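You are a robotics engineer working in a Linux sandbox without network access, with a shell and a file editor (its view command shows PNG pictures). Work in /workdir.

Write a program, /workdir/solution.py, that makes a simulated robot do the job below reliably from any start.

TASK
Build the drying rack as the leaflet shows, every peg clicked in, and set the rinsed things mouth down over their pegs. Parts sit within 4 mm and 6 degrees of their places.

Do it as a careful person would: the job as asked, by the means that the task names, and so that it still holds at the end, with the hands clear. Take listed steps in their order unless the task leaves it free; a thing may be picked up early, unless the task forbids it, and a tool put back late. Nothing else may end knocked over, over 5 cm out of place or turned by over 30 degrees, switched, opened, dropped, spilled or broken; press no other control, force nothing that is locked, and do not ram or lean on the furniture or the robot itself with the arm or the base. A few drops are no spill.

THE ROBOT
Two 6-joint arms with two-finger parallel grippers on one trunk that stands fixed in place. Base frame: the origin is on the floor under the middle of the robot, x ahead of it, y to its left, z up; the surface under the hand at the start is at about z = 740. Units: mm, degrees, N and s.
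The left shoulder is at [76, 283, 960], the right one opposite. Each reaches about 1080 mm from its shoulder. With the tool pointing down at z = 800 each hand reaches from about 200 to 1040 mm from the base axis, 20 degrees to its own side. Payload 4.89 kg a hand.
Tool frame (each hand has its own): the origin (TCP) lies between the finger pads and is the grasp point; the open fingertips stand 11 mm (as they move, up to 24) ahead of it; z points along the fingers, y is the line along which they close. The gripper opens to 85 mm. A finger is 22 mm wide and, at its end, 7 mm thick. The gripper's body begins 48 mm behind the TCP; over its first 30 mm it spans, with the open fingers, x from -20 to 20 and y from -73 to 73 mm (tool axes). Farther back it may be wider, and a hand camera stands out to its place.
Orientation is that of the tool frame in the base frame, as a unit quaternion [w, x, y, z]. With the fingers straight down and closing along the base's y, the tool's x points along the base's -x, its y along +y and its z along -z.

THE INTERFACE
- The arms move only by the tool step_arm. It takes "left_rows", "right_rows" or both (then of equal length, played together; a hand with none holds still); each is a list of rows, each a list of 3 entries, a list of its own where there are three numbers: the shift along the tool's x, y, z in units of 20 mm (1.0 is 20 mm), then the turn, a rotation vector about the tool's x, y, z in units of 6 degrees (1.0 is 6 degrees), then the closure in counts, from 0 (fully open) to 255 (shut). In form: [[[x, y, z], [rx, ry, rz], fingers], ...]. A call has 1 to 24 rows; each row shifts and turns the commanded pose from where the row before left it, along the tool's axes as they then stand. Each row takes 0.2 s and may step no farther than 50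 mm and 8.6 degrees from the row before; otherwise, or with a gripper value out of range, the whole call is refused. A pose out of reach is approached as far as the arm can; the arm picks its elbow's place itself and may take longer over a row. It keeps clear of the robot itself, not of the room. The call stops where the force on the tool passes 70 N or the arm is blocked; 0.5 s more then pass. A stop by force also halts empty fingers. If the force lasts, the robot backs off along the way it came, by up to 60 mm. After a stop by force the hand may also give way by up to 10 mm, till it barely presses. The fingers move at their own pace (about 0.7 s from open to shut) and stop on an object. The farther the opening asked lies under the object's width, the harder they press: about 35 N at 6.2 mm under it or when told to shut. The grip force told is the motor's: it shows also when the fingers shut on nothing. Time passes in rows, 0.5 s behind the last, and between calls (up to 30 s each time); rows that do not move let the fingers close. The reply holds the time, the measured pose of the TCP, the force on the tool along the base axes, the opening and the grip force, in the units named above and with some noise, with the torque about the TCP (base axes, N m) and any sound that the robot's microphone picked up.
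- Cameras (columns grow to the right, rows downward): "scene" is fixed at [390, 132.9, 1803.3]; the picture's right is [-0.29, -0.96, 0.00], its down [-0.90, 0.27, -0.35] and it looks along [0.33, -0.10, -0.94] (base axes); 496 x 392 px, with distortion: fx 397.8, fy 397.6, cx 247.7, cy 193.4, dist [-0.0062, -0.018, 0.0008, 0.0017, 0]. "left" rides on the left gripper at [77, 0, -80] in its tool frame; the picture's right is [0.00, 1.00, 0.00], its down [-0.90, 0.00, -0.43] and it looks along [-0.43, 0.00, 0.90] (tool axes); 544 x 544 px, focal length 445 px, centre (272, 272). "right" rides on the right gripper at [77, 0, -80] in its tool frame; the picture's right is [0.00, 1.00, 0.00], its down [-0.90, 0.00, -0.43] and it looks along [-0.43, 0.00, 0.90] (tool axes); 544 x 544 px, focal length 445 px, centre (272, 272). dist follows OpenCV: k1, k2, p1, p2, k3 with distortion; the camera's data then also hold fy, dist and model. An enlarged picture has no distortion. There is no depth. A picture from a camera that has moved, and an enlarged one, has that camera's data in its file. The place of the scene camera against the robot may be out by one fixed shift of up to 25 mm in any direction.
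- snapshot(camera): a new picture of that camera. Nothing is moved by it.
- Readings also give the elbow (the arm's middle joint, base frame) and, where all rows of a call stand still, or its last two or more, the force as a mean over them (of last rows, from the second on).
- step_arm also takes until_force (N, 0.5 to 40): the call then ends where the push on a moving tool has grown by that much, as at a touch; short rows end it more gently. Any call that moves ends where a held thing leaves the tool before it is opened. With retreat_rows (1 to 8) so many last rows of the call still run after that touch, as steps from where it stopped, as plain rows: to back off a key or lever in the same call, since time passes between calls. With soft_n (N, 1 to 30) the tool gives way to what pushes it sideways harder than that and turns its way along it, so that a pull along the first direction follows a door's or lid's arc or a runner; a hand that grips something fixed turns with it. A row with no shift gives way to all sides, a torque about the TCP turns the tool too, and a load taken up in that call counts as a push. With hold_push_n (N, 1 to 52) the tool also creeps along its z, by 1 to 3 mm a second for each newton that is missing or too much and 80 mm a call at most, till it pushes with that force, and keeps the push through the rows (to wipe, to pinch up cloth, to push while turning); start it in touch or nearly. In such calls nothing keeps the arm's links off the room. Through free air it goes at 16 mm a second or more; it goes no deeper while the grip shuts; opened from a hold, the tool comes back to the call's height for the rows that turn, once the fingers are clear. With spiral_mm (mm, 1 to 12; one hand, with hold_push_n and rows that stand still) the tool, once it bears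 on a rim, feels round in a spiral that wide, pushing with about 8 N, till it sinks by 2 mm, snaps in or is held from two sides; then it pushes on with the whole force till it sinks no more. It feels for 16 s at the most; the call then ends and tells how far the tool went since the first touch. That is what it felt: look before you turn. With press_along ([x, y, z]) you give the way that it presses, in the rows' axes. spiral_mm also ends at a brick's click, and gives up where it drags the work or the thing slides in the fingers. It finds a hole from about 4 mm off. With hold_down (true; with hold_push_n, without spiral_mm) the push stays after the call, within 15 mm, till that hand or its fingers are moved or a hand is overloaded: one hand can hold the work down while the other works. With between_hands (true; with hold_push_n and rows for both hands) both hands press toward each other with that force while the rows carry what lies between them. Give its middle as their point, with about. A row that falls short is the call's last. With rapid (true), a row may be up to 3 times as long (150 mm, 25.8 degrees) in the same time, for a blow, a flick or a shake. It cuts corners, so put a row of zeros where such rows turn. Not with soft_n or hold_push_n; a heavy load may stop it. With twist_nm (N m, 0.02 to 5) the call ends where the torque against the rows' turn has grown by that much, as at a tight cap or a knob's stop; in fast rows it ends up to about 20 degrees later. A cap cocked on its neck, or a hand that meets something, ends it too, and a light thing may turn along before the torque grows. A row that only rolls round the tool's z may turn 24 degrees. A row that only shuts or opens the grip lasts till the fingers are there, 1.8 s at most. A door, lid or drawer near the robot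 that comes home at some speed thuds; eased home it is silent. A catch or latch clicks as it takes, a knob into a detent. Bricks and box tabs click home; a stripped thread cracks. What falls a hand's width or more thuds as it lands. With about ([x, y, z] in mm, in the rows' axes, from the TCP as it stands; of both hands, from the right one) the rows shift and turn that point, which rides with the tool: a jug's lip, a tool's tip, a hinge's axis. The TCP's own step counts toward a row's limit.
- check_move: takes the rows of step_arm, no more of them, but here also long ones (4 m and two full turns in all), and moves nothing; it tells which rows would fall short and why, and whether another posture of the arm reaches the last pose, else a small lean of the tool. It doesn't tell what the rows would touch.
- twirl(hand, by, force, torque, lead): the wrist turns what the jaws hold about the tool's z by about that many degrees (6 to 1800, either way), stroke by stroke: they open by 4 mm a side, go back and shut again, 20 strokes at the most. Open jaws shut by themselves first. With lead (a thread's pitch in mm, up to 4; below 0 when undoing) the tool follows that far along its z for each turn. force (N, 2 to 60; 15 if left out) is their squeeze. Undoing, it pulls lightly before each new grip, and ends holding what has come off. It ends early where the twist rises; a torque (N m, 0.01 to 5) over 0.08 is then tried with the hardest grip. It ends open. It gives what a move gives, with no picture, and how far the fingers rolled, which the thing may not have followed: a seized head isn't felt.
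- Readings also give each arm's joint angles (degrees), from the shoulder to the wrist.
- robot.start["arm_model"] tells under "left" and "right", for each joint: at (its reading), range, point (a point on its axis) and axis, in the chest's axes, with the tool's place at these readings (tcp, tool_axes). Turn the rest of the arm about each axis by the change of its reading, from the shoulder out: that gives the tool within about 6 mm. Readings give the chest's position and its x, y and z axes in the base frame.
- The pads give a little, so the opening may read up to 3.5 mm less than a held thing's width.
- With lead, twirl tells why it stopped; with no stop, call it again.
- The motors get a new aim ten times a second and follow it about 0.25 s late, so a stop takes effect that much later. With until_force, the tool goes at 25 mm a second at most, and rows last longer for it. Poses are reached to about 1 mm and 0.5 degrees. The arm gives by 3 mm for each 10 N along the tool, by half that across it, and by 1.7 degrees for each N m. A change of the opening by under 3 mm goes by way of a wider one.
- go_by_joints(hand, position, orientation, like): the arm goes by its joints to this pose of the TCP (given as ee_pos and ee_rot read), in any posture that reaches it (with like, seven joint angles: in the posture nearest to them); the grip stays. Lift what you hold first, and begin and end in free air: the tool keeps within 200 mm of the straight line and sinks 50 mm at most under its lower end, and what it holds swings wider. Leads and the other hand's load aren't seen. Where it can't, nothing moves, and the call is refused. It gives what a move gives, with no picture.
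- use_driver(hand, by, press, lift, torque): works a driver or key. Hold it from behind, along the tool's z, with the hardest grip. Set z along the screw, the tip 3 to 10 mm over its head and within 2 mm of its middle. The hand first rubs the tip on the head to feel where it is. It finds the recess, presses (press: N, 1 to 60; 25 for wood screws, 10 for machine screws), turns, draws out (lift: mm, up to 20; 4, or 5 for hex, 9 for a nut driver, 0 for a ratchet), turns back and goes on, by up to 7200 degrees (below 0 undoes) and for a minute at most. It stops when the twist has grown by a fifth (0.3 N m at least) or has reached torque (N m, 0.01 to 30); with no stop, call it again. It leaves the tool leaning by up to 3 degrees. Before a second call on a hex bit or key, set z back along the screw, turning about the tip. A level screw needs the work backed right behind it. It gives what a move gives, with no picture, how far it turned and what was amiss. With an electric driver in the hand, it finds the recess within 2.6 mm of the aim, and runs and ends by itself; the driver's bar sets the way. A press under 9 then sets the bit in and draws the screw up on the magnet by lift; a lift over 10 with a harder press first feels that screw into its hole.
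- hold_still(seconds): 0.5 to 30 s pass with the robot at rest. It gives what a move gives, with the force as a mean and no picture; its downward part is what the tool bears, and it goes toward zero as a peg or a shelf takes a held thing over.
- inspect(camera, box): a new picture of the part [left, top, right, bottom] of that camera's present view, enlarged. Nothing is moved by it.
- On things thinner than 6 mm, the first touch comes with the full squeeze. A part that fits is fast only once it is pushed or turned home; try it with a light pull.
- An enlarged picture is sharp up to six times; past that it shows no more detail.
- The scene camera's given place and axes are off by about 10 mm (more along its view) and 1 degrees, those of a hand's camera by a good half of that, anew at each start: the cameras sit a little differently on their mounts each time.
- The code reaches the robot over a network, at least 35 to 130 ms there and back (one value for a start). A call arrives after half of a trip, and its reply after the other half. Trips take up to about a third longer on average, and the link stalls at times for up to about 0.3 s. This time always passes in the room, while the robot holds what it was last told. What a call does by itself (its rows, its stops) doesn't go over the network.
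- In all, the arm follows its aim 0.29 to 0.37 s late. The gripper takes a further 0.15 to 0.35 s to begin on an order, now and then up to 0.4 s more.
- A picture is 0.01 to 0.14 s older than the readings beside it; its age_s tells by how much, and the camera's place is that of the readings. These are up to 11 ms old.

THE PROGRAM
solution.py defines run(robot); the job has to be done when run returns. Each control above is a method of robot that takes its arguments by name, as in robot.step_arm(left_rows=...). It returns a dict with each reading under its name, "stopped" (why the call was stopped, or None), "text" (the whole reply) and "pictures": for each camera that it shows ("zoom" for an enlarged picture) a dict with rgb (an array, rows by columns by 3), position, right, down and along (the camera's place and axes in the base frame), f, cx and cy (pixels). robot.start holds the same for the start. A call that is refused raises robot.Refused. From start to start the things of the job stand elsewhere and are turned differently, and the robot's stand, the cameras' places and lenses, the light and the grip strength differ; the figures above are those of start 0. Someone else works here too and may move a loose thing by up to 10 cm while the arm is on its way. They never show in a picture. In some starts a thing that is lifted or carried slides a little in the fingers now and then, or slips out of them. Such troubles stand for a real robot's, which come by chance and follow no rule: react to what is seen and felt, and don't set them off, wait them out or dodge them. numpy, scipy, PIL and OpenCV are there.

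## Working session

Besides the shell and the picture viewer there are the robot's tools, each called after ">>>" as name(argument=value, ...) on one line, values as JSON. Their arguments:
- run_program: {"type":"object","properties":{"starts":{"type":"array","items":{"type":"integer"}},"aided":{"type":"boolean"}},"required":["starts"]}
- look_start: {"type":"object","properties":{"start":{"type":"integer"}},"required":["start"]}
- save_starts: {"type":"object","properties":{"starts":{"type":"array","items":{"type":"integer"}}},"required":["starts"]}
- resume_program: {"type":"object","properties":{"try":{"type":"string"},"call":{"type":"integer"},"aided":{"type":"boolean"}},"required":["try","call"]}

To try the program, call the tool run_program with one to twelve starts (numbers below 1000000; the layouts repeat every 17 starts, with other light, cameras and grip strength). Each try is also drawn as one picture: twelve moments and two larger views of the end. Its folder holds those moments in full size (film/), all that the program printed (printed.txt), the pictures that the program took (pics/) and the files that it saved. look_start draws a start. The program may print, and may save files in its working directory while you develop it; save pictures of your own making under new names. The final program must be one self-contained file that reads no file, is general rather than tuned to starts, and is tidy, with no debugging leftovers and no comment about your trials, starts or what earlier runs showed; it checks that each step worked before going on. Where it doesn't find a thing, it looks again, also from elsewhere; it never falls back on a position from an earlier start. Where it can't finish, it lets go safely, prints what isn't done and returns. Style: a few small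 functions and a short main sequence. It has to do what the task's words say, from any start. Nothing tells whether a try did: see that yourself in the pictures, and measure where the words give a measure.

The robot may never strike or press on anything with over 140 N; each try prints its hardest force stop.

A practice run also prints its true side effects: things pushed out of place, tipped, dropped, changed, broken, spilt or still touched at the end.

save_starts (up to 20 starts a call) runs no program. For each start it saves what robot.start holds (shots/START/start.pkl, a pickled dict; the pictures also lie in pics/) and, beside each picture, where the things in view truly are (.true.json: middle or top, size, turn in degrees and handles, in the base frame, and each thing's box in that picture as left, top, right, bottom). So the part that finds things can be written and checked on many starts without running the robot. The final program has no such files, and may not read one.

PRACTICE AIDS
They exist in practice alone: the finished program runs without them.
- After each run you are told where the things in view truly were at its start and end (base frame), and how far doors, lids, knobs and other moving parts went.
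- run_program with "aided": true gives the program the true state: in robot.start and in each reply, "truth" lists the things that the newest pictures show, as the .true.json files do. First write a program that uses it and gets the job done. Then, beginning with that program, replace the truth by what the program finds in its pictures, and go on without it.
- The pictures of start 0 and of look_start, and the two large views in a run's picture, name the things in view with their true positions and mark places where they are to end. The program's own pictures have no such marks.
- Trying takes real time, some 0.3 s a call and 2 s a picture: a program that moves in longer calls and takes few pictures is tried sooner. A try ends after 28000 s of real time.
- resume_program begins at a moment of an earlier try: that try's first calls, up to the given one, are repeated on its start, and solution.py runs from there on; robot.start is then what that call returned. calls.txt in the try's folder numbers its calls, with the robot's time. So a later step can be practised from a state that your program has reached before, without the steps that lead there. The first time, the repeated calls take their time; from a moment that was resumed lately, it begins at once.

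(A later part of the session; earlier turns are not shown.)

```bash
cd /workdir; cat dev/p4.py
```

```text
# ---------------------------------------------------------------- the table as it is known

TALL_ROW, SHORT_ROW = [(TALL_PEG, hole) for hole in range(4)], [(SHORT_PEG, hole) for hole in range(4, 7)]
BOTTLES, COVERS = [(BOTTLE, hole) for hole in range(4)], [(CUP, 4), (FUNNEL, 5), (POT, 6)]
JOBS = TALL_ROW + SHORT_ROW + BOTTLES + COVERS
PEGS = (TALL_PEG, SHORT_PEG)
FOOT_OVER_DECK = {TALL_PEG: -8, SHORT_PEG: -8, BOTTLE: 4, CUP: 0, FUNNEL: 0, POT: 0}
PLAY_MM, PLAY_DEGREES = 4, 6
MISFITS, NEARLY = (0.6, 0.7, 0.9), 3
WAY_IN = {TALL_PEG: 8, SHORT_PEG: 8, BOTTLE: 50, CUP: 24, FUNNEL: 24, POT: 24}


class Bench:
    """The arms, the fixtures with their poses, the loose things and the jobs (kind, hole) that are done."""

    def __init__(self, robot):
        self.arms = Arm(robot, "left"), Arm(robot, "right")
        self.deck, self.deck_home, self.fixtures, self.loose, self.done = None, None, {}, [], []

    def other(self, arm):
        return self.arms[arm is self.arms[0]]

    def nearest_arm(self, point):
        return self.arms[int(point[1] < -60)]

    def goal(self, job):
        kind, hole = job
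        return chain(self.deck, (HOLES[hole] + (FOOT_OVER_DECK[kind] + kind.length / 2) * Z, np.eye(3)))

    def misfit(self, thing, job):
        """How much of the allowed play the thing uses up in the job's place."""
        return max(np.linalg.norm(thing.pose[0] - self.goal(job)[0]) / PLAY_MM, angle(thing.axis, Z) / PLAY_DEGREES)

    def open_jobs(self):
        return [job for job in JOBS if job not in self.done]

    def racked(self):
        return [Thing(job[0], self.goal(job)) for job in self.done]

    def missing(self, kind):
        """How many things of this kind are neither on the rack nor known to be loose."""
        return sum(job[0] is kind for job in JOBS) - sum(thing.kind is kind for thing in self.loose + self.racked())

    def lacking(self):
        return [kind for kind in (*PEGS, FUNNEL, POT, BOTTLE, CUP) if self.missing(kind)]

    def on_rack(self, thing):
        return np.all(abs(place(inverse(self.deck), thing.pose[0])[:2]) < (135, 85))

    def known_points(self):
        """Points on the rims of the trays and all over the leaflet, the deck and the things."""
        rims = [place(pose, shape.edges[:3].T) for shape, pose in self.fixtures.items()]
        faces = [place(self.fixtures[LEAFLET], LEAFLET.skin), place(self.deck, DECK.skin)]
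        return np.vstack(rims + [skin[::7] for skin in faces + [thing.skin for thing in self.loose + self.racked()]])

    def ground(self, *without):
        skins = [place(pose, shape.skin) for shape, pose in {**self.fixtures, DECK: self.deck}.items()]
        return Ground(skins + [thing.skin for thing in self.loose + self.racked() if thing not in without])

    def settled(self, thing):
        """The pose of a measured thing; one that lies just about on the table or in a tray is brought to rest there."""
        drop = thing.bottom - self.ground(*self.loose).height(thing.pose[0][None])[0]
        return shifted(thing.pose, -drop * Z) if abs(drop) < 2 and abs(thing.axis[2]) < 0.2 else thing.pose

    def area(self, low, high, step):
        """A grid of points on the table, the trays and the deck, leaving out what the leaflet hides."""
        points = np.pad(grid(low, high, step), ((0, 0), (0, 1)))
        points[:, 2] = self.ground(*self.loose).height(points).clip(max=DECK_TOP)
        across_leaflet, behind_leaflet, _ = place(inverse(self.fixtures[LEAFLET]), points).T
        return points[(abs(across_leaflet) > 210) | (behind_leaflet < 0)]

    def travel(self, arm, goal):
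        arm.go(*plan_way(arm, self.ground(), goal), stride=25 if arm.held else 45)

    def park(self, arm):
        goal = np.array([430, 540 * arm.side, 1050.0]), DOWN
        if np.linalg.norm(arm.pose[0] - goal[0]) > 10:
            arm.gap = arm.gap if arm.held else OPEN
            rise = shifted(arm.pose, max(0, 930 - arm.pose[0][2]) * Z)
            arm.go(*plan_way(arm, self.ground(), goal) if self.fixtures else (rise, goal))

    def use(self, arm):
        """Makes way for this arm."""
        self.park(self.other(arm))
        return arm


def look_down(arm, x, y):
    """A picture from high up near this place, never from quite the same spot twice."""
    arm.gap = OPEN
    pose = np.array([x, y, 1060]) + RANDOM.uniform(-20, 20, 3) * [1, 1, 0], DOWN
    arm.move(pose, pose)
    return arm.look()


def sweep(bench, rows):
    """Pictures of the whole table, taken along rows at these distances ahead."""
    views = []
    for arm, lanes in zip(bench.arms[::-1], ((-110, -270, -430, -590), (500, 330, 160, -10))):
        if bench.use(arm).pose[0][2] < 1030:
            bench.park(arm)
        views += [look_down(arm, x, y) for i, x in enumerate(rows) for y in lanes[::(-1) ** i]]
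    return views


def locate_fixtures(bench, views):
    near_deck = grid(bench.deck[0] - 120, bench.deck[0] + 120, 8)
    bench.deck = locate(DECK, views, near_deck, yaw_of(bench.deck) + np.arange(-40, 41, 4), DECK_TOP)
    dark = dark_spots(views, grid((400, -600), (950, 600), 10))
    bar_tray = locate(BAR_TRAY, views, dark, range(0, 360, 5))
    plain_tray = locate(PLAIN_TRAY, views, dark[np.linalg.norm(dark - bar_tray[0][:2], axis=1) > 230], range(0, 180, 5))
    leaflet = locate(LEAFLET, views, grid((600, -500), (1050, 500), 12), range(-114, -65, 4))
    bench.fixtures = {BAR_TRAY: bar_tray, PLAIN_TRAY: plain_tray, LEAFLET: leaflet}


def close_views(bench, arm, point, radius=60):
    views = []
    for pose in plan_views(bench.use(arm), bench.ground(), point):
        arm.gap = OPEN
        bench.travel(arm, pose)
        views.append(arm.look(point, radius))
    return views


def identify(bench, kind, views, point, reach, *expected):
    """An expected or a new thing of this kind that close pictures show within reach of the point, or None."""
    twins = [other.pose[0] for other in bench.loose + bench.racked() if other.kind is kind and other not in expected]
    area = bench.area(point - reach, point + reach, 3)
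    for found in find(kind, views, area, reach // 12, kind.tilts, 3, [thing.pose for thing in expected]):
        clear = found.rated(views) > (0.55 if bench.on_rack(found) else 0.47)
        if clear and all(np.linalg.norm(found.pose[0] - twin) > 10 for twin in twins):
            return right_way_round(found, views)
    return None


def follow_bar(bench, views, point):
    """Corrects the tray's place from close pictures of a point at its bar, where the fingers have little room."""
    tray, shifts = bench.fixtures[BAR_TRAY], np.arange(-4, 4.1, 0.25)
    if np.all(abs(place(inverse(tray), point) - BAR_MIDDLE)[:2] < (135, 35)):
        positions, rotations = place(tray, np.outer(shifts, Y)), np.tile(tray[1], (len(shifts), 1, 1))
        scores = sum(explained(BAR, view, positions, rotations, 0.45) for view in views) - 3 * shifts ** 2
        bench.fixtures[BAR_TRAY] = positions[scores.argmax()], tray[1]


def examine(bench, thing):
    """Measures a loose thing from close up and returns the pictures. A thing that is not there is struck off."""
    views = close_views(bench, bench.nearest_arm(thing.pose[0]), thing.pose[0])
    found = identify(bench, thing.kind, views, thing.pose[0], 18, thing)
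    if not found:
        bench.loose.remove(thing)
        raise Trouble(f"the {thing.kind.name} is not where it was seen")
    follow_bar(bench, views, found.pose[0])
    thing.pose = bench.settled(found)
    return views


def gather(bench, kind, views, area):
    """Notes the missing things of a kind that pictures from high up show; of glass, only those that stand."""
    job, count = bench.open_jobs()[0], bench.missing(kind) + len(bench.done) // 3
    at_goal = [measure(kind, views, bench.goal(job))] if job[0] is kind else []
    tilts = kind.tilts if kind.colour else kind.tilts[:1]
    for found in at_goal + find(CUP_FROM_AFAR if kind is CUP else kind, views, area, count, tilts, 4):
        thing = Thing(kind, found.pose)
        known = bench.loose + [other for other in bench.racked() if kind in PEGS or other.kind not in PEGS]
        rating = found.rated([view for view in views if not any(other.covers(found.pose[0], view) for other in known)])
        if rating > 0.15 and bench.missing(kind):
            bench.loose.append(thing)
            if rating < 0.35 or not kind.colour and thing.axis[2] > -0.99:
                with suppress(Trouble):
                    examine(bench, thing)


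def rummage(bench, point):
    """Looks closely round a point for whatever is missing."""
    views = close_views(bench, bench.nearest_arm(point), point, 85)
    for kind in bench.lacking():
        if found := identify(bench, kind, views, point, 42):
            bench.loose.append(found)


def search(bench, views):
    """Seeks the missing things in these pictures, then from close up where something strange shows and on the rack."""
    area = bench.area((250, -700), (1060, 620), 4)
    for kind in bench.lacking():
        gather(bench, kind, views, area)
    on_rack = [(0.4, place(bench.deck, spot)) for spot in product((-82, 0, 82), (-36, 36), [20])]
    for _, point in sorted([*strange_spots(views, area, bench.known_points()), *on_rack], key=lambda hint: -hint[0]):
        if bench.lacking():
            with suppress(Trouble):
                rummage(bench, point)


def survey(bench):
    """Looks the table over and notes where everything is. What does not show is sought again from other places."""
    views = sweep(bench, (400, 570, 740))
    locate_fixtures(bench, views)
    bench.loose = []
    search(bench, views)
    if bench.lacking():
        search(bench, sweep(bench, (330, 490, 660, 820)))


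# ---------------------------------------------------------------- the deck into the drip tray

CALIBRATION_VIEWS = ((250, -70, 30, 25, 70, -30), (300, -70, -15, 0, -70, -30), (250, -35, -15, -25, -70, 70),
                     (300, 35, -15, 25, -70, 70), (250, 70, -15, 25, 70, 70), (300, 70, 30, -25, 0, 70))


def sight_deck(arm):
    for x, y in ((540, 280), (540, 60), (420, 420), (700, 420), (700, 200), (420, -100), (640, -100)):
        if deck := spot_deck(look_down(arm, x, y)):
            return deck
    raise Trouble("the deck does not show")


def walk_round_deck(arm, point):
    """Calibrates the arm's camera on the deck at this point, and returns the deck's pose."""
    views, arm.gap = [], OPEN
    for setting in CALIBRATION_VIEWS:
        pose = arm.viewpoint(point, *setting)
        if arm.posture(pose)[1] > 0 and not arm.move(pose, pose):
            views.append(arm.look())
    arm.go(shifted(arm.pose, (1040 - arm.pose[0][2]) * Z))
    return calibrate(arm, views)


def sight_drip_tray(arm):
    """The drip tray's pose, measured from above, or None if it does not show whole."""
    for x, y in ((500, -20), (420, -160), (620, -160), (440, 150)):
        found = spot_drip_tray(look_down(arm, x, y))
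        for _ in range(2):
            found = found and spot_drip_tray(look_down(arm, *found[0][0][:2] + (-60, 40)))
            if found and found[1]:
                return found[0]
    return None


def fin_grip(arm, *decks):
    """Of the two ways to hold the deck by its fin, the one that suits the arm best at all these poses of the deck."""
    def ease(grip):
        postures = [arm.posture(chain(deck, grip)) for deck in decks]
        return min(margin - 0.01 * abs(wrist[3]) for wrist, margin, _ in postures)

    return max((rolled((FIN + 6 * Z, DOWN), roll) for roll in (0, 180)), key=ease)


def carry_deck(arm, deck, goal):
    """Takes the deck by its fin and lowers it at the goal; a little to the side if it stands on the tray's rim."""
    grip = fin_grip(arm, deck, goal)
    grasp, seat, ends = chain(deck, grip), chain(goal, grip), ((-120, 0, 30), (120, 0, 30))
    arm.go(*[shifted(grasp, 170 * Z)] * 2)
    seen = spot_deck(arm.look(), deck[0][2])
    if not seen or gap_xy(seen[0], deck[0]) > 5:
        raise Trouble("the deck has been moved")
    arm.gap = 35
    arm.go(backed(grasp, 50))
    arm.go(backed(grasp, 8), until_force=10)
    arm.creep(grasp, ends, 0.7, until_force=6)
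    close(arm, 8, 8)
    arm.go(shifted(grasp, 20 * Z), stride=8)
    arm.go(shifted(grasp, 100 * Z), shifted(seat, 100 * Z), shifted(seat, 30 * Z), stride=30)
    arm.creep(shifted(seat, 15 * Z), ends, 0.7, until_force=5)
    for aside in (0 * X, 2.5 * X, -2.5 * X, 2.5 * Y, -2.5 * Y):
        for height in (8, -4):
            arm.creep(shifted(seat, goal[1] @ aside + height * Z), ends, 0.7, until_force=5)
        if arm.pose[0][2] < seat[0][2] + 2.2:
            break
    let_go(arm, 35)


def seat_deck(bench):
    left, right = bench.arms
    deck = walk_round_deck(bench.use(left), sight_deck(left)[0])
    bench.deck_home = bench.deck_home or deck
    tray = sight_drip_tray(left)
    if not tray:
        if gap_xy(deck[0], bench.deck_home[0]) > 30:
            carry_deck(left, deck, bench.deck_home)
        raise Trouble("the drip tray does not show whole")
    goal = rolled(shifted(tray, (DECK_TOP - TABLE) * Z), 0 if tray[1][:, 1] @ (X + Y) > 0 else 180)
    carry_deck(left, deck, goal)
    deck = walk_round_deck(bench.use(right), goal[0])
    if abs(deck[0][2] - DECK_TOP) > 1.4 or angle(deck[1][:, 2], Z) > 0.9 or gap_xy(deck[0], goal[0]) > 6:
        raise Trouble("the deck does not sit in the tray")
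    bench.deck = np.append(deck[0][:2], DECK_TOP), aligned(deck[1], Z)


def follow_deck(bench, view):
    """Keeps the deck's pose up to date: the rack may creep as parts go in."""
    if len(match_slots(view, bench.deck)[0]) < 3:
        raise Trouble("the rack is not where it was")
    bench.deck = refine(DECK, [view], bench.deck, np.array([1, 1, 0, 0, 0, 0.4]), (0.9, 0.45, 0.25))


# ---------------------------------------------------------------- handling things

def close(arm, width, squeeze):
    if abs(arm.fingers(max(0, width - squeeze)) - width) > 4.5 or not arm.grips:
        raise Trouble("the fingers did not close on the thing")


def let_go(arm, gap):
    arm.fingers(gap)
    arm.held = None
    arm.go(backed(arm.pose, 12), stride=6)
    arm.go(backed(arm.pose, HOVER - 12), stride=25)


def reach_in(arm, grasp):
    """Closes in from the hover, and a little to the side if a finger stubs on something."""
    arm.go(backed(grasp, 21), until_force=8)
    for aside in (0 * X, 1.5 * X, -1.5 * X, 1.5 * Y, -1.5 * Y):
        for back in (15, 0):
            arm.creep(backed(shifted(grasp, grasp[1] @ aside), back), until_force=4)
        if np.linalg.norm(arm.pose[0] - grasp[0]) < 3.5:
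            return
    raise Trouble("the fingers do not get down to the thing")


def take(arm, thing, grip):
    """Grips a thing whose pose has the roll of this grip."""
    reach_in(arm, chain(thing.pose, grip.pose))
    held = Thing(thing.kind, (place(inverse(arm.pose), thing.pose[0]) * [1, 0, 1], grip.pose[1].T))
    close(arm, grip.width, thing.kind.squeeze)
    arm.held = held


def pick(bench, thing, stance, views):
    """Takes a last look at the thing from just above it, and grips it."""
    arm = bench.use(stance.arm)
    arm.gap = stance.gap
    bench.travel(arm, backed(stance.pose, HOVER))
    view = arm.look(thing.pose[0], 50)
    seen = measure(thing.kind, views + [view], chain(stance.pose, inverse(stance.grip.pose)))
    still_there = Thing(thing.kind, refine(thing.kind, [view], seen.pose, np.array([1, 1, 1, 0, 0, 0]), (0.9, 0.45)))
    bench.loose.remove(thing)
    if still_there.rated([view, view]) < 0.3:
        raise Trouble(f"the {thing.kind.name} has been moved")
    take(arm, Thing(thing.kind, bench.settled(seen)), stance.grip)
    return arm


def check_hold(arm, *watchers):
    """Sees that the thing is still in the hand and where it has slid to. One camera tells only how far it has sunk."""
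    kind, pose = arm.held.kind, chain(arm.pose, arm.held.pose)
    views = [watcher.look(pose[0], 50) for watcher in (arm, *watchers)]
    views, spread = (views, (1, 0.7, 1, 2, 2, 0)) if watchers else (views * 2, (0, 0.7, 1, 1, 0, 0))
    starts = [shifted(pose, -slide * Z) for slide in (0, 3, 6)]
    fits = [Thing(kind, refine(kind, views, start, np.array(spread), (0.45, 0.25))) for start in starts]
    slips = [np.linalg.norm(fit.pose[0] - pose[0]) + angle(fit.axis, pose[1][:, 2]) / 2 for fit in fits]
    seen = fits[np.argmax([fit.rated(views) * (50 - slip) for fit, slip in zip(fits, slips)])]
    if not arm.grips:
        raise Trouble(f"the {kind.name} has slipped out of the hand")
    if seen.rated(views) > 0.15:
        arm.held.pose = chain(inverse(arm.pose), seen.pose if watchers else shifted(pose, (seen.pose[0] - pose[0]) * Z))


def hand_over(bench, giver, taker, grip):
    meeting, roll = plan_meeting(giver, taker, bench.ground(), grip)
    bench.travel(giver, chain(meeting, inverse(giver.held.pose)))
    taker.gap = grip.width + 20
    bench.travel(taker, backed(chain(rolled(meeting, roll), grip.pose), HOVER))
    check_hold(giver, taker)
    take(taker, Thing(giver.held.kind, rolled(chain(giver.pose, giver.held.pose), roll)), grip)
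    let_go(giver, giver.read("finger_gap") + 20)
    check_hold(taker, giver)
    bench.park(giver)


def put_down(bench, arm):
    """Leaves what the arm holds on a free patch of the table."""
    stance = plan_rest(arm, bench.ground())
    bench.travel(bench.use(arm), shifted(stance.pose, 25 * Z))
    arm.creep(shifted(stance.pose, -6 * Z), until_force=2.5)
    bench.loose.append(Thing(arm.held.kind, chain(arm.pose, arm.held.pose)))
    let_go(arm, stance.gap)


def hover_over_rack(bench, stance):
    bench.travel(bench.use(stance.arm), shifted(stance.pose, LIFT * Z))
    follow_deck(bench, stance.arm.look())


def press_peg(arm, seat):
    """Pushes the held peg down till it clicks, feeling round for the hole if it stands on the deck."""
    down = (-Z @ arm.pose[1]).tolist()
    for push in (16, 22, 26):
        search = {"spiral_mm": 3} if push == 22 and arm.pose[0][2] > seat[0][2] + 5 else {}
        arm.stay(10, hold_push_n=push, press_along=down, **search)
        if "snap" in arm.reply["text"]:
            return
    if arm.pose[0][2] > seat[0][2] + 5:
        raise Trouble("the peg does not find its hole")


def lower_onto_peg(arm, seat):
    """Lowers the held thing gently till it stands."""
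    for force in (3, 5):
        if arm.pose[0][2] > seat[0][2] + 1:
            arm.creep(shifted(seat, -2 * Z), arm.held.ends[:1], 1, until_force=force)
    if arm.pose[0][2] > seat[0][2] + 12:
        raise Trouble(f"the {arm.held.kind.name} does not go over its peg")


def seat_of(bench, arm, job):
    """The tool's pose at which the held thing is in the job's place."""
    held = chain(arm.pose, arm.held.pose)
    return chain((bench.goal(job)[0], aligned(held[1], Z)), inverse(arm.held.pose))


def bring_home(bench, arm, job, gap):
    """Brings the held thing down into its place and lets go. Returns it as it should stand."""
    if job[0] in PEGS:
        press_peg(arm, seat_of(bench, arm, job))
    else:
        lower_onto_peg(arm, seat_of(bench, arm, job))
    let_go(arm, gap)
    bench.loose.append(Thing(job[0], bench.goal(job)))
    return bench.loose[-1]


def set_on_rack(bench, stance, job):
    arm, way_in = stance.arm, WAY_IN[job[0]]
    hover_over_rack(bench, stance)
    check_hold(arm)
    seat = seat_of(bench, arm, job)
    arm.go(shifted(seat, (way_in + 12) * Z), stride=25)
    arm.creep(shifted(seat, (way_in + 3) * Z), arm.held.ends[:1], 0.4, until_force=4)
    return bring_home(bench, arm, job, stance.gap)


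def true_up(bench, thing, job, views):
    """Grips a thing that is nearly in its place, sets it straight and brings it home. A peg is not lifted for this."""
    ground = bench.ground(thing)
    stance = best(best_stance(arm, ground, thing.pose, SETTING[thing.kind]) for arm in bench.arms)
    if stance.worth == -np.inf:
        raise Trouble(f"there is no room to grip the {thing.kind.name}")
    hover_over_rack(bench, stance)
    arm = pick(bench, thing, stance, views)
    height = thing.pose[0][2] - bench.goal(job)[0][2] + (0 if thing.kind in PEGS else 2.5)
    arm.creep(shifted(seat_of(bench, arm, job), height * Z), arm.held.ends[1:], 0.4, until_force=6)
    return bring_home(bench, arm, job, stance.gap)


def verify(bench, thing, job):
    """Looks whether the thing sits in the job's place, trues it up if it is a little off, and ticks the job off."""
    for allowed in MISFITS:
        arm = min(bench.arms, key=lambda arm: gap_xy(arm.pose[0], thing.pose[0]))
        views = close_views(bench, arm, thing.pose[0])
        with suppress(Trouble):
            follow_deck(bench, arm.look())
        thing.pose = right_way_round(measure(thing.kind, views, thing.pose), views).pose
        misfit = bench.misfit(thing, job) if thing.rated(views) > 0.3 else np.inf
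        if misfit < allowed:
            bench.loose.remove(thing)
            bench.done.append(job)
            return
        if misfit > NEARLY or allowed == MISFITS[-1]:
            raise Trouble(f"the {thing.kind.name} does not sit in its place")
        thing = true_up(bench, thing, job, views)


def choose(bench, job):
    """The loose thing for a job: one at its place already, else one astray on the rack, else the most upright."""
    def merit(thing):
        at_goal = gap_xy(thing.pose[0], bench.goal(job)[0]) < 20
        return at_goal, bench.on_rack(thing), abs(thing.axis[2]) - thing.pose[0][0] / 1e4

    things = [thing for thing in bench.loose if thing.kind is job[0]]
    if not things:
        raise Trouble(f"no loose {job[0].name} shows")
    return max(things, key=merit)


def fetch(bench, job):
    """Fetches a thing of the job's kind, turns it foot down and sets it in its place. Returns it."""
    for _ in range(3):
        thing = choose(bench, job)
        views = examine(bench, thing)
        if bench.misfit(thing, job) < NEARLY:
            return true_up(bench, thing, job, views)
        taking, setting = plan(bench.arms, bench.ground(thing), thing, bench.goal(job))
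        arm = pick(bench, thing, taking, views)
        arm.go(shifted(arm.pose, 30 * Z), stride=10)
        if setting:
            if setting.arm is not arm:
                hand_over(bench, arm, setting.arm, setting.grip)
            return set_on_rack(bench, setting, job)
        put_down(bench, arm)
    raise Trouble(f"the {job[0].name} cannot be gripped so that it can be set")


def install(bench, job):
    """Does a job and checks it. One that is done already is checked again."""
    if job in bench.done:
        bench.done.remove(job)
        bench.loose.append(Thing(job[0], bench.goal(job)))
        verify(bench, bench.loose[-1], job)
    else:
        verify(bench, fetch(bench, job), job)


def free_hands(bench):
    """Puts down what is still held, and takes both hands out of the way."""
    keeper = next((arm for arm in bench.arms if arm.held and arm.grips), None)
    for arm in bench.arms:
        if arm is not keeper:
            arm.held, together = None, np.linalg.norm(arm.pose[0] - bench.other(arm).pose[0]) < 200
            if arm.gap < OPEN and (together or arm.pose[1][2, 2] < 0):
                with suppress(Trouble):
                    let_go(arm, min(OPEN, arm.read("finger_gap") + 14))
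    if keeper:
        put_down(bench, keeper)
    for arm in bench.arms:
        bench.park(arm)


def persist(bench, step, *arguments, tries=7):
    """Does a step. After a trouble it frees the hands, looks at the table anew and tries again."""
    for left in reversed(range(tries)):
        try:
            if left < tries - 1:
                free_hands(bench)
                if step is install:
                    survey(bench)
            return step(bench, *arguments)
        except Trouble as trouble:
            print(f"Trouble: {trouble}.")
            if not left:
                raise


def run(robot):
    bench = Bench(robot)
    try:
        persist(bench, seat_deck)
        persist(bench, survey)
        for job in TALL_ROW + SHORT_ROW + BOTTLES + SHORT_ROW + COVERS + BOTTLES + COVERS:
            persist(bench, install, job)
    except (Trouble, robot.Refused) as trouble:
        missing = ["deck"] * (not bench.deck) + [kind.name for kind, _ in bench.open_jobs()]
        print(f"Gave up: {trouble}. Not done: {', '.join(missing)}.")
    with suppress(Trouble, robot.Refused):
        free_hands(bench)
```

```bash
cd /workdir; cat dev/p2.py
```

```text
# ---------------------------------------------------------------- shapes and how they are fitted to pictures

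RANDOM = np.random.default_rng(0)
DOUBT = 0.15


def circle(centre, radius, step=3.0):
    """Points on a level circle, each with the piece of the line that it stands for."""
    n = max(6, int(2 * np.pi * radius / step))
    out = np.array([[np.cos(a), np.sin(a), 0] for a in np.arange(n) * 2 * np.pi / n])
    return np.hstack([centre + radius * out, np.cross(Z, out) * 2 * np.pi * radius / n])


def stroke(a, b, step):
    """The same for a straight line."""
    a, b = np.array(a, float), np.array(b, float)
    n = max(1, round(np.linalg.norm(b - a) / step))
    return np.array([[*(a + (b - a) * (i + 0.5) / n), *((b - a) / n)] for i in range(n)])


def rectangle(centre, half_x, half_y, step=8.0):
    corners = np.add(centre, [(-half_x, -half_y, 0), (half_x, -half_y, 0), (half_x, half_y, 0), (-half_x, half_y, 0)])
    return np.vstack([stroke(a, b, step) for a, b in zip(corners, np.roll(corners, 1, axis=0))])


def grid(low, high, step):
    return np.mgrid[low[0]:high[0] + 0.01:step, low[1]:high[1] + 0.01:step].reshape(2, -1).T


def slab(centre, half_x, half_y):
    return np.pad(grid((-half_x, -half_y), (half_x, half_y), 1.0), ((0, 0), (0, 1))) + centre


def tray_skin(half_x, half_y, rim):
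    points = slab(4 * Z, half_x, half_y)
    points[(abs(points[:, 0]) > half_x - 3.5) | (abs(points[:, 1]) > half_y - 3.5), 2] = rim
    return points


class Shape:
    """A fixture: the edges that show in a picture, and points on its upper side."""

    colour = None

    def __init__(self, edges, skin):
        self.edges, self.skin = np.pad(np.vstack(edges), ((0, 0), (0, 1))).T.astype(np.float32), np.vstack(skin)

    def outline(self, eyes):
        """The edges as seen from each of these places, and the turn that brings them into the shape's own axes."""
        return self.edges[None], np.eye(3)


class Kind:
    """A round thing. Its profile of (height, radius) runs from the foot, the end that goes down onto the deck.

    Its own z runs from its middle to its head.
    rests: the tilts at which it stays put, the likeliest first; leans: those at which it may be propped up.
    plain: the length of its outline that shows in a close picture.
    colour: its hue and least saturation; None for clear things.
    rings: further lines round it; those of a hollow thing show through it.
    squeeze: how far under its width the fingers are told to close.
    """

    def __init__(self, name, profile, rests, plain, colour=None, leans=(), rings=(), squeeze=11, hollow=False):
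        self.name, self.rests, self.tilts, self.plain, self.colour = name, rests, rests + leans, plain, colour
        self.length, self.squeeze, self.hollow = profile[-1][0], squeeze, hollow
        self.profile = np.array(profile) - [self.length / 2, 0]
        self.rings = np.vstack([circle((s - self.length / 2) * Z, r, 2.5) for s, r in [*profile, *rings]])
        closed = [(-self.length / 2, 0), *self.profile, (self.length / 2, 0)]
        line = np.vstack([stroke(a, b, 1.2)[:, :2] for a, b in pairwise(closed)])
        self.skin = np.vstack([circle(s * Z, r, 1.2)[:, :3] for s, r in line])
        looks = [self.seen_from(turn(Y, tilt) @ Z * 280) for tilt in range(0, 181, 2)]
        most = max(map(len, looks))
        self.looks = np.float32([np.pad(look, ((0, most - len(look)), (0, 0))).T for look in looks])

    def radius(self, heights):
        return np.interp(heights, *self.profile.T, left=-1, right=-1)

    def blocks(self, points, sight, reach):
        """Whether the lines of sight through these points meet the thing within this range."""
        x, y, z = (points + sight * np.arange(*reach, 0.7)[:, None, None]).T
        return np.any(np.hypot(x, y) < self.radius(z) - 0.2, axis=1)

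    def seen_from(self, eye):
        """The edges that show from this place in the xz plane, each with its side against the background, if any."""
        s, r, rise, flare = np.vstack([stroke(a, b, 2.5) for a, b in pairwise(self.profile) if b[0] > a[0]]).T
        c = (r + flare / rise * (eye[2] - s)) / max(eye[0], 1e-3)
        n = np.sqrt(np.clip(1 - c * c, 0, 1))
        sides = np.column_stack([r * c, r * n, s, flare * c, flare * n, rise])[n > 0]
        edges = np.vstack([self.rings, sides, sides * [1, -1, 1, 1, -1, 1]])
        if not self.hollow:
            edges = edges[~self.blocks(edges[:, :3], unit(eye - edges[:, :3]), (0.7, 70))]
        points, sight = edges[:, :3], unit(eye - edges[:, :3])
        across = np.cross(sight, edges[:, 3:])
        left, right = (self.blocks(points + side * unit(across), sight, (-70, 70)) for side in (0.9, -0.9))
        overlap = np.exp(-(distances(sight, sight) * 280 / 1.5) ** 2) * (unit(across) @ unit(across).T) ** 2
        steps = edges[:, 3:] / np.maximum(1, overlap @ np.linalg.norm(across, axis=1) / 2.7)[:, None]
        return np.column_stack([points, steps, 1.0 * left - right])

    def outline(self, eyes):
        tilts = np.degrees(np.arccos(unit(eyes)[:, 2]))
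        return self.looks[np.rint(tilts / 2).astype(int)], turn(np.degrees(np.arctan2(eyes[:, 1:2], eyes[:, :1])) * Z)

    def depth(self, axis):
        """How far it reaches below its middle."""
        return np.max(self.profile @ [-axis[2], np.hypot(axis[0], axis[1])])


TALL_PEG = Kind("tall peg", [(0, 4), (8, 4), (8, 11), (12, 11), (12, 6.3), (54, 6.3), (59, 4.3), (62, 1.5)],
                (0, 95), 110, (220, 0.5), leans=(35, 66))
SHORT_PEG = Kind("short peg", [(0, 4), (8, 4), (8, 7.5), (12, 7.5), (12, 6.2), (26, 6.2), (29.7, 4.7), (32, 2)],
                 (0, 95), 52, (24, 0.55), leans=(35, 66))
FUNNEL = Kind("funnel", [(0, 25.1), (4, 25.1), (33.5, 6.3), (56, 5.2)], (0, 110), 160, (47, 0.55),
              leans=(35, 75, 145), rings=[(56, 4)])
POT = Kind("pot", [(0, 16), (33.7, 16), (36, 14)], (180, 0, 90), 110, (344, 0.24),
           leans=(55, 125), rings=[(0, 14.4)])
CUP = Kind("cup", [(0, 20.5), (42, 16)], (180, 0, 96), 240, leans=(60, 130), squeeze=6.5, hollow=True,
           rings=[(10.5, 19.4), (17.3, 18.6), (24.2, 17.9), (31.2, 17.1), (40.5, 15.3)])
CUP_FROM_AFAR = Kind("cup", [(0, 20.5), (42, 16)], (180,), 125, hollow=True, rings=[(40.5, 15.3)])
BOTTLE = Kind("bottle", [(0, 9.2), (15, 9.2), (15, 11), (17.3, 11), (19, 10), (26, 17), (78.5, 17), (79.5, 15.5)],
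              (180, 0, 90), 180, leans=(62, 118),
              rings=[(0, 7.6), (37.6, 17), (39, 17), (40.5, 17), (50.8, 17), (52.3, 17), (53.6, 17)])

SLOPE, BAR_MIDDLE = np.array([0, 0.5, 0.866]), np.array([0, 90, 18.0])
LEAFLET = Shape([stroke((x, 0, 3), (x, 0, 3) + 280 * SLOPE, 20) for x in (-210, -201, -101, 0, 101, 201, 210)]
                + [stroke((-210, 0, 3) + up * SLOPE, (210, 0, 3) + up * SLOPE, 20) for up in (0, 7, 140)],
                [(x, y, min(4 + 1.732 * y, 265)) for x, y in grid((-210, 0), (210, 195), 1.0)])
DECK = Shape([rectangle(0 * Z, 123, 73)] + [rectangle(slot, 1.5, 13, 4) for slot in SLOTS],
             [slab(0 * Z, 123, 73), slab(FIN, 22, 4), slab(-4 * Z, 129, 79)])
BAR = Shape([rectangle(BAR_MIDDLE, 130, 18, 4)], [slab(BAR_MIDDLE, 130, 18)])
PLAIN_TRAY = Shape([rectangle(11 * Z, 114, 129, 16)], [tray_skin(115, 130, 12)])
BAR_TRAY = Shape([rectangle(11 * Z, 139, 129, 16), rectangle(BAR_MIDDLE, 130, 18, 16)],
                 [tray_skin(140, 130, 12), BAR.skin])


def stain(view, colour):
    """How much each pixel has of this colour, from 0 to 1."""
    hue, saturation, value = cv2.split(cv2.cvtColor(view.rgb, cv2.COLOR_RGB2HSV))
    off = abs((hue - colour[0] + 180) % 360 - 180)
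    return np.clip([(14 - off) / 4, saturation / colour[1] * 1.6 - 0.6, value / 12 - 1], 0, 1).prod(axis=0)


def packed(field):
    return np.uint8(np.clip(field * 64 + 128.5, 0, 255))


def unpacked(field):
    return np.float32(field) / 64 - 2


@lru_cache(maxsize=100)
def edge_field(view, colour, shrink):
    """For each pixel, packed: the strength and doubled direction of its edge, then the slope of the colour's patch."""
    if shrink > 1:
        return packed(cv2.GaussianBlur(unpacked(edge_field(view, colour, shrink // 2)), (0, 0), 1.7)[::2, ::2] * 1.75)
    if colour:
        patch = cv2.GaussianBlur(stain(view, colour), (0, 0), 1)
        edges = unpacked(edge_field(view, None, 1)) * cv2.dilate(patch, np.ones((5, 5)))[..., None]
        return packed(np.dstack([edges * 0.5, *(2 * slope for slope in np.gradient(patch))]))
    gx, gy = (cv2.Scharr(np.sqrt(view.rgb + 8), -1, *order, scale=1 / 32) for order in ((1, 0), (0, 1)))
    energy = (gx * gx + gy * gy).sum(axis=2)
    field = np.dstack([(gy * gy - gx * gx).sum(axis=2), -2 * (gx * gy).sum(axis=2)])
    nearby = cv2.dilate(energy, np.ones((5, 5))) + 5 * np.median(energy) + 1e-4
    return packed(cv2.GaussianBlur(field / nearby[..., None], (0, 0), 1) * 1.6)


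def explained(shape, view, positions, rotations, blur):
    """For each of many poses, the length of the shape's outline that lies on edges, less some of the rest."""
    outline, spin = shape.outline(np.einsum("ni,nij->nj", view.pose[0] - positions, rotations))
    axes = np.float32(view.pose[1].T @ rotations @ spin)
    middles = np.float32((positions - view.pose[0]) @ view.pose[1])
    x, y, depth = (axes @ outline[:, :3] + middles[..., None]).transpose(1, 0, 2)
    dx, dy, dz = (axes @ outline[:, 3:6]).transpose(1, 0, 2)
    x, y = x / np.maximum(depth, 1), y / np.maximum(depth, 1)
    dx, dy = dx - x * dz, dy - y * dz
    shrink = 2 ** round(np.log2(np.clip(blur * view.scale(positions.mean(axis=0)), 1, 32)))
    f, cx, cy = np.float32([view.f, *view.centre]) / shrink
    field = edge_field(view, shape.colour, shrink)
    found = unpacked(cv2.remap(field, x * f + cx, y * f + cy, cv2.INTER_LINEAR, borderValue=[128] * 4))
    length = np.sqrt(dx * dx + dy * dy) + 1e-6
    score = (found[..., 0] * (dx * dx - dy * dy) + found[..., 1] * 2 * dx * dy) / length - DOUBT * length
    if shape.colour:
        score += outline[:, 6] * (found[..., 3] * dy - found[..., 2] * dx)
    return score.sum(axis=1)


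def refine(shape, views, pose, spread, blurs=(1.8, 0.9, 0.45, 0.25)):
    """Searches round a pose, by steps of about this spread along and about its own axes, for the best fit."""
    mean, scatter = np.zeros(6), np.eye(6)
    for blur in np.repeat(blurs, 8):
        trials = mean + RANDOM.standard_normal((200, 6)) @ scatter
        steps = trials * spread
        positions, rotations = place(pose, steps[:, :3]), pose[1] @ turn(steps[:, 3:])
        scores = sum(explained(shape, view, positions, rotations, blur) for view in views)
        elite = trials[np.argsort(scores)[-40:]] - mean
        mean = mean + elite.mean(axis=0)
        scatter = np.linalg.cholesky(0.6 * elite.T @ elite / 40 + 0.4 * scatter.T @ scatter).T
    return nudged(pose, mean * spread)


def support(shape, views, positions, rotation, blur):
    """The length of outline found for each of these places, as a mean of the two pictures that show the most of it."""
    scores = np.zeros((len(views) + 2, len(positions)))
    for view, row in zip(views, scores):
        shown = np.flatnonzero(view.shows(positions))
        for part in np.array_split(shown, len(shown) // 500 + 1) if len(shown) else ():
            row[part] = explained(shape, view, positions[part], np.tile(rotation, (len(part), 1, 1)), blur)
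    return np.sqrt(np.sort(scores, axis=0)[-2:].prod(axis=0))


@dataclass(eq=False)
class Thing:
    kind: Kind
    pose: tuple

    @property
    def axis(self):
        return self.pose[1][:, 2]

    @property
    def skin(self):
        return place(self.pose, self.kind.skin)

    @property
    def ends(self):
        return place(self.pose, [-self.kind.length / 2 * Z, self.kind.length / 2 * Z])

    @property
    def bottom(self):
        return self.pose[0][2] - self.kind.depth(self.axis)

    def covers(self, point, view):
        """Whether the point lies behind, in or before the thing in this picture."""
        eye, point = place(inverse(self.pose), [view.pose[0], point])
        return self.kind.blocks(point, unit(eye - point), (-120, 120))[0]

    def rated(self, views):
        """How well the pictures bear the thing out; about 1 for close ones."""
        return support(self.kind, views, self.pose[0][None], self.pose[1], 0.5)[0] / self.kind.plain


def facing(views, point, most):
    """The pictures that show the point nearest to their middle."""
    showing = [view for view in views if view.shows(point)]
    return sorted(showing, key=lambda view: angle(point - view.pose[0], view.pose[1][:, 2]))[:most]


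def measure(kind, views, pose):
    """Fits a thing that is near this pose. An upright one is taken to stand plumb unless it clearly leans."""
    views = facing(views, pose[0], 5)
    thing = Thing(kind, refine(kind, views, pose, np.array([2, 2, 2, 7, 7, 0])) if views else pose)
    if views and abs(thing.axis[2]) > 0.96:
        guess = thing.pose[0], aligned(pose[1], Z * np.sign(thing.axis[2]))
        plumb = Thing(kind, refine(kind, views, guess, np.array([1, 1, 1, 0, 0, 0]), (0.45, 0.25)))
        return plumb if 1.08 * plumb.rated(views) > thing.rated(views) else thing
    return thing


def right_way_round(thing, views):
    """Turns a fitted pot over if need be: its outline is much the same from both ends, but its mouth shows dark."""
    vote = 0
    for view, end in product(views, (-1, 1)):
        if thing.kind is POT and angle(view.pose[0] - thing.pose[0], end * thing.axis) < 65:
            rings = (place(thing.pose, circle(end * POT.length / 2 * Z, radius)[:, :3]) for radius in (9, 15))
            inside, rim = (np.median(view.sample(view.gray, ring)) + 1 for ring in rings)
            vote += end * (inside / rim - 0.82)
    return thing if vote >= 0 else measure(POT, views, chain(thing.pose, (0 * Z, DOWN)))


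def find(kind, views, area, count, tilts, step, hints=()):
    """The best matches for a kind of thing that rests at one of these tilts in an area, or near a hinted pose."""
    guesses, patches = [], [(view, stain(view, kind.colour) > 0.5) for view in views if kind.colour]
    for tilt, floor in product(tilts, TABLE + np.array([2, 11, 19]) if kind.colour else [area[:, 2:]]):
        spots = area * (X + Y) + (floor + kind.depth(turn(Y, tilt) @ Z)) * Z
        if patches:
            spots = spots[sum(view.sample(patch, spots) for view, patch in patches) >= 2]
        for heading in range(0, 360, 20) if tilt % 180 else [0]:
            rotation = frame(turn(Z, heading) @ turn(Y, tilt) @ Z)
            scores = support(kind, views, spots, rotation, step / 2)
            guesses += [(scores[i], spots[i], rotation) for i in np.argsort(-scores)[:60]]
    chosen = []
    for _, spot, rotation in sorted(guesses, key=lambda guess: -guess[0]):
        near = [other[1][:, 2] for other in chosen if gap_xy(spot, other[0]) < kind.length / 3]
        if len(near) < 3 and len(chosen) < 3 * count + 3 and all(angle(rotation[:, 2], axis) > 50 for axis in near):
            chosen.append((spot, rotation))
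    things = [measure(kind, views, pose) for pose in (*chosen, *hints)]
    return sorted((thing for thing in things if -5 < thing.bottom - TABLE < 28), key=lambda thing: -thing.rated(views))


def strange_detail(view, known):
    """For each pixel above the fingers, how much fine detail there is round it that no known point accounts for."""
    shade = np.sqrt(view.gray + 8)
    detail, free = abs(shade - cv2.GaussianBlur(shade, (0, 0), 1.5)), np.ones_like(shade)
    u, v = view.pixels(known[view.shows(known)]).astype(int).T
    free[v, u], free[355:] = 0, 0
    return cv2.GaussianBlur((detail > 8 * np.median(detail)) * cv2.erode(free, np.ones((21, 21))), (0, 0), 12)


def strange_spots(views, area, known):
    """The few places in the area where two pictures show the most of something unknown, each with how much."""
    spots = area + 18 * Z
    scores = np.sort([view.sample(strange_detail(view, known), spots) for view in views], axis=0)[-2]
    for _ in range(5):
        spot = spots[scores.argmax()]
        yield scores.max(), spot
        scores[np.linalg.norm(spots - spot, axis=1) < 70] = 0


def locate(shape, views, area, headings, z=TABLE):
    """The pose of a fixture that stands level in this area."""
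    spots, guesses = np.column_stack([area, np.full(len(area), z)]), []
    if not len(area):
        raise Trouble("a tray does not show")
    for rotation in turn(Z, np.array(headings)[:, None]):
        scores = np.zeros(len(spots))
        for view in views:
            near = np.flatnonzero(np.linalg.norm(spots - view.on_level(view.centre, TABLE), axis=1) < 330)
            if len(near):
                scores[near] += explained(shape, view, spots[near], np.tile(rotation, (len(near), 1, 1)), 6).clip(0)
        guesses.append((scores.max(), spots[scores.argmax()], rotation))
    fits = [refine(shape, facing(views, spot, 6) or views, (spot, rotation), np.array([4, 4, 0, 0, 0, 2]), (4, 2, 0.5))
            for _, spot, rotation in sorted(guesses, key=lambda guess: -guess[0])[:4]]
    scores = [sum(explained(shape, view, fit[0][None], fit[1][None], 1)[0].clip(0) for view in views) for fit in fits]
    return refine(shape, views, fits[np.argmax(scores)], np.array([1, 1, 0, 0, 0, 0.5]), (1, 0.5))


def dark_spots(views, area):
    """The spots of the area where most pictures show something dark on the table."""
    spots, votes = np.column_stack([area, np.full(len(area), TABLE)]), 0
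    for view in views:
        darkness = 0.55 * np.percentile(view.gray, 90) - cv2.blur(view.gray, (91, 91))
        votes += view.sample(np.sign(darkness), spots)
    return area[votes > 0]


def spot_drip_tray(view):
    """The pose of the largest teal patch, and whether it has the drip tray's size. None if there is no large one."""
    teal = cv2.morphologyEx(np.uint8(stain(view, (180, 0.25)) > 0.5), cv2.MORPH_OPEN, np.ones((7, 7)))
    pixels = max(blobs(teal, 6000), key=len, default=None)
    if pixels is None:
        return None
    middle, size, degrees = cv2.minAreaRect(np.float32(view.on_level(pixels, TABLE + 15)[:, :2]))
    pose = np.array([*middle, TABLE]), turn(Z, degrees + 90 * (size[0] < size[1]))
    return pose, np.allclose(sorted(size), (157, 257), atol=4.5)
```

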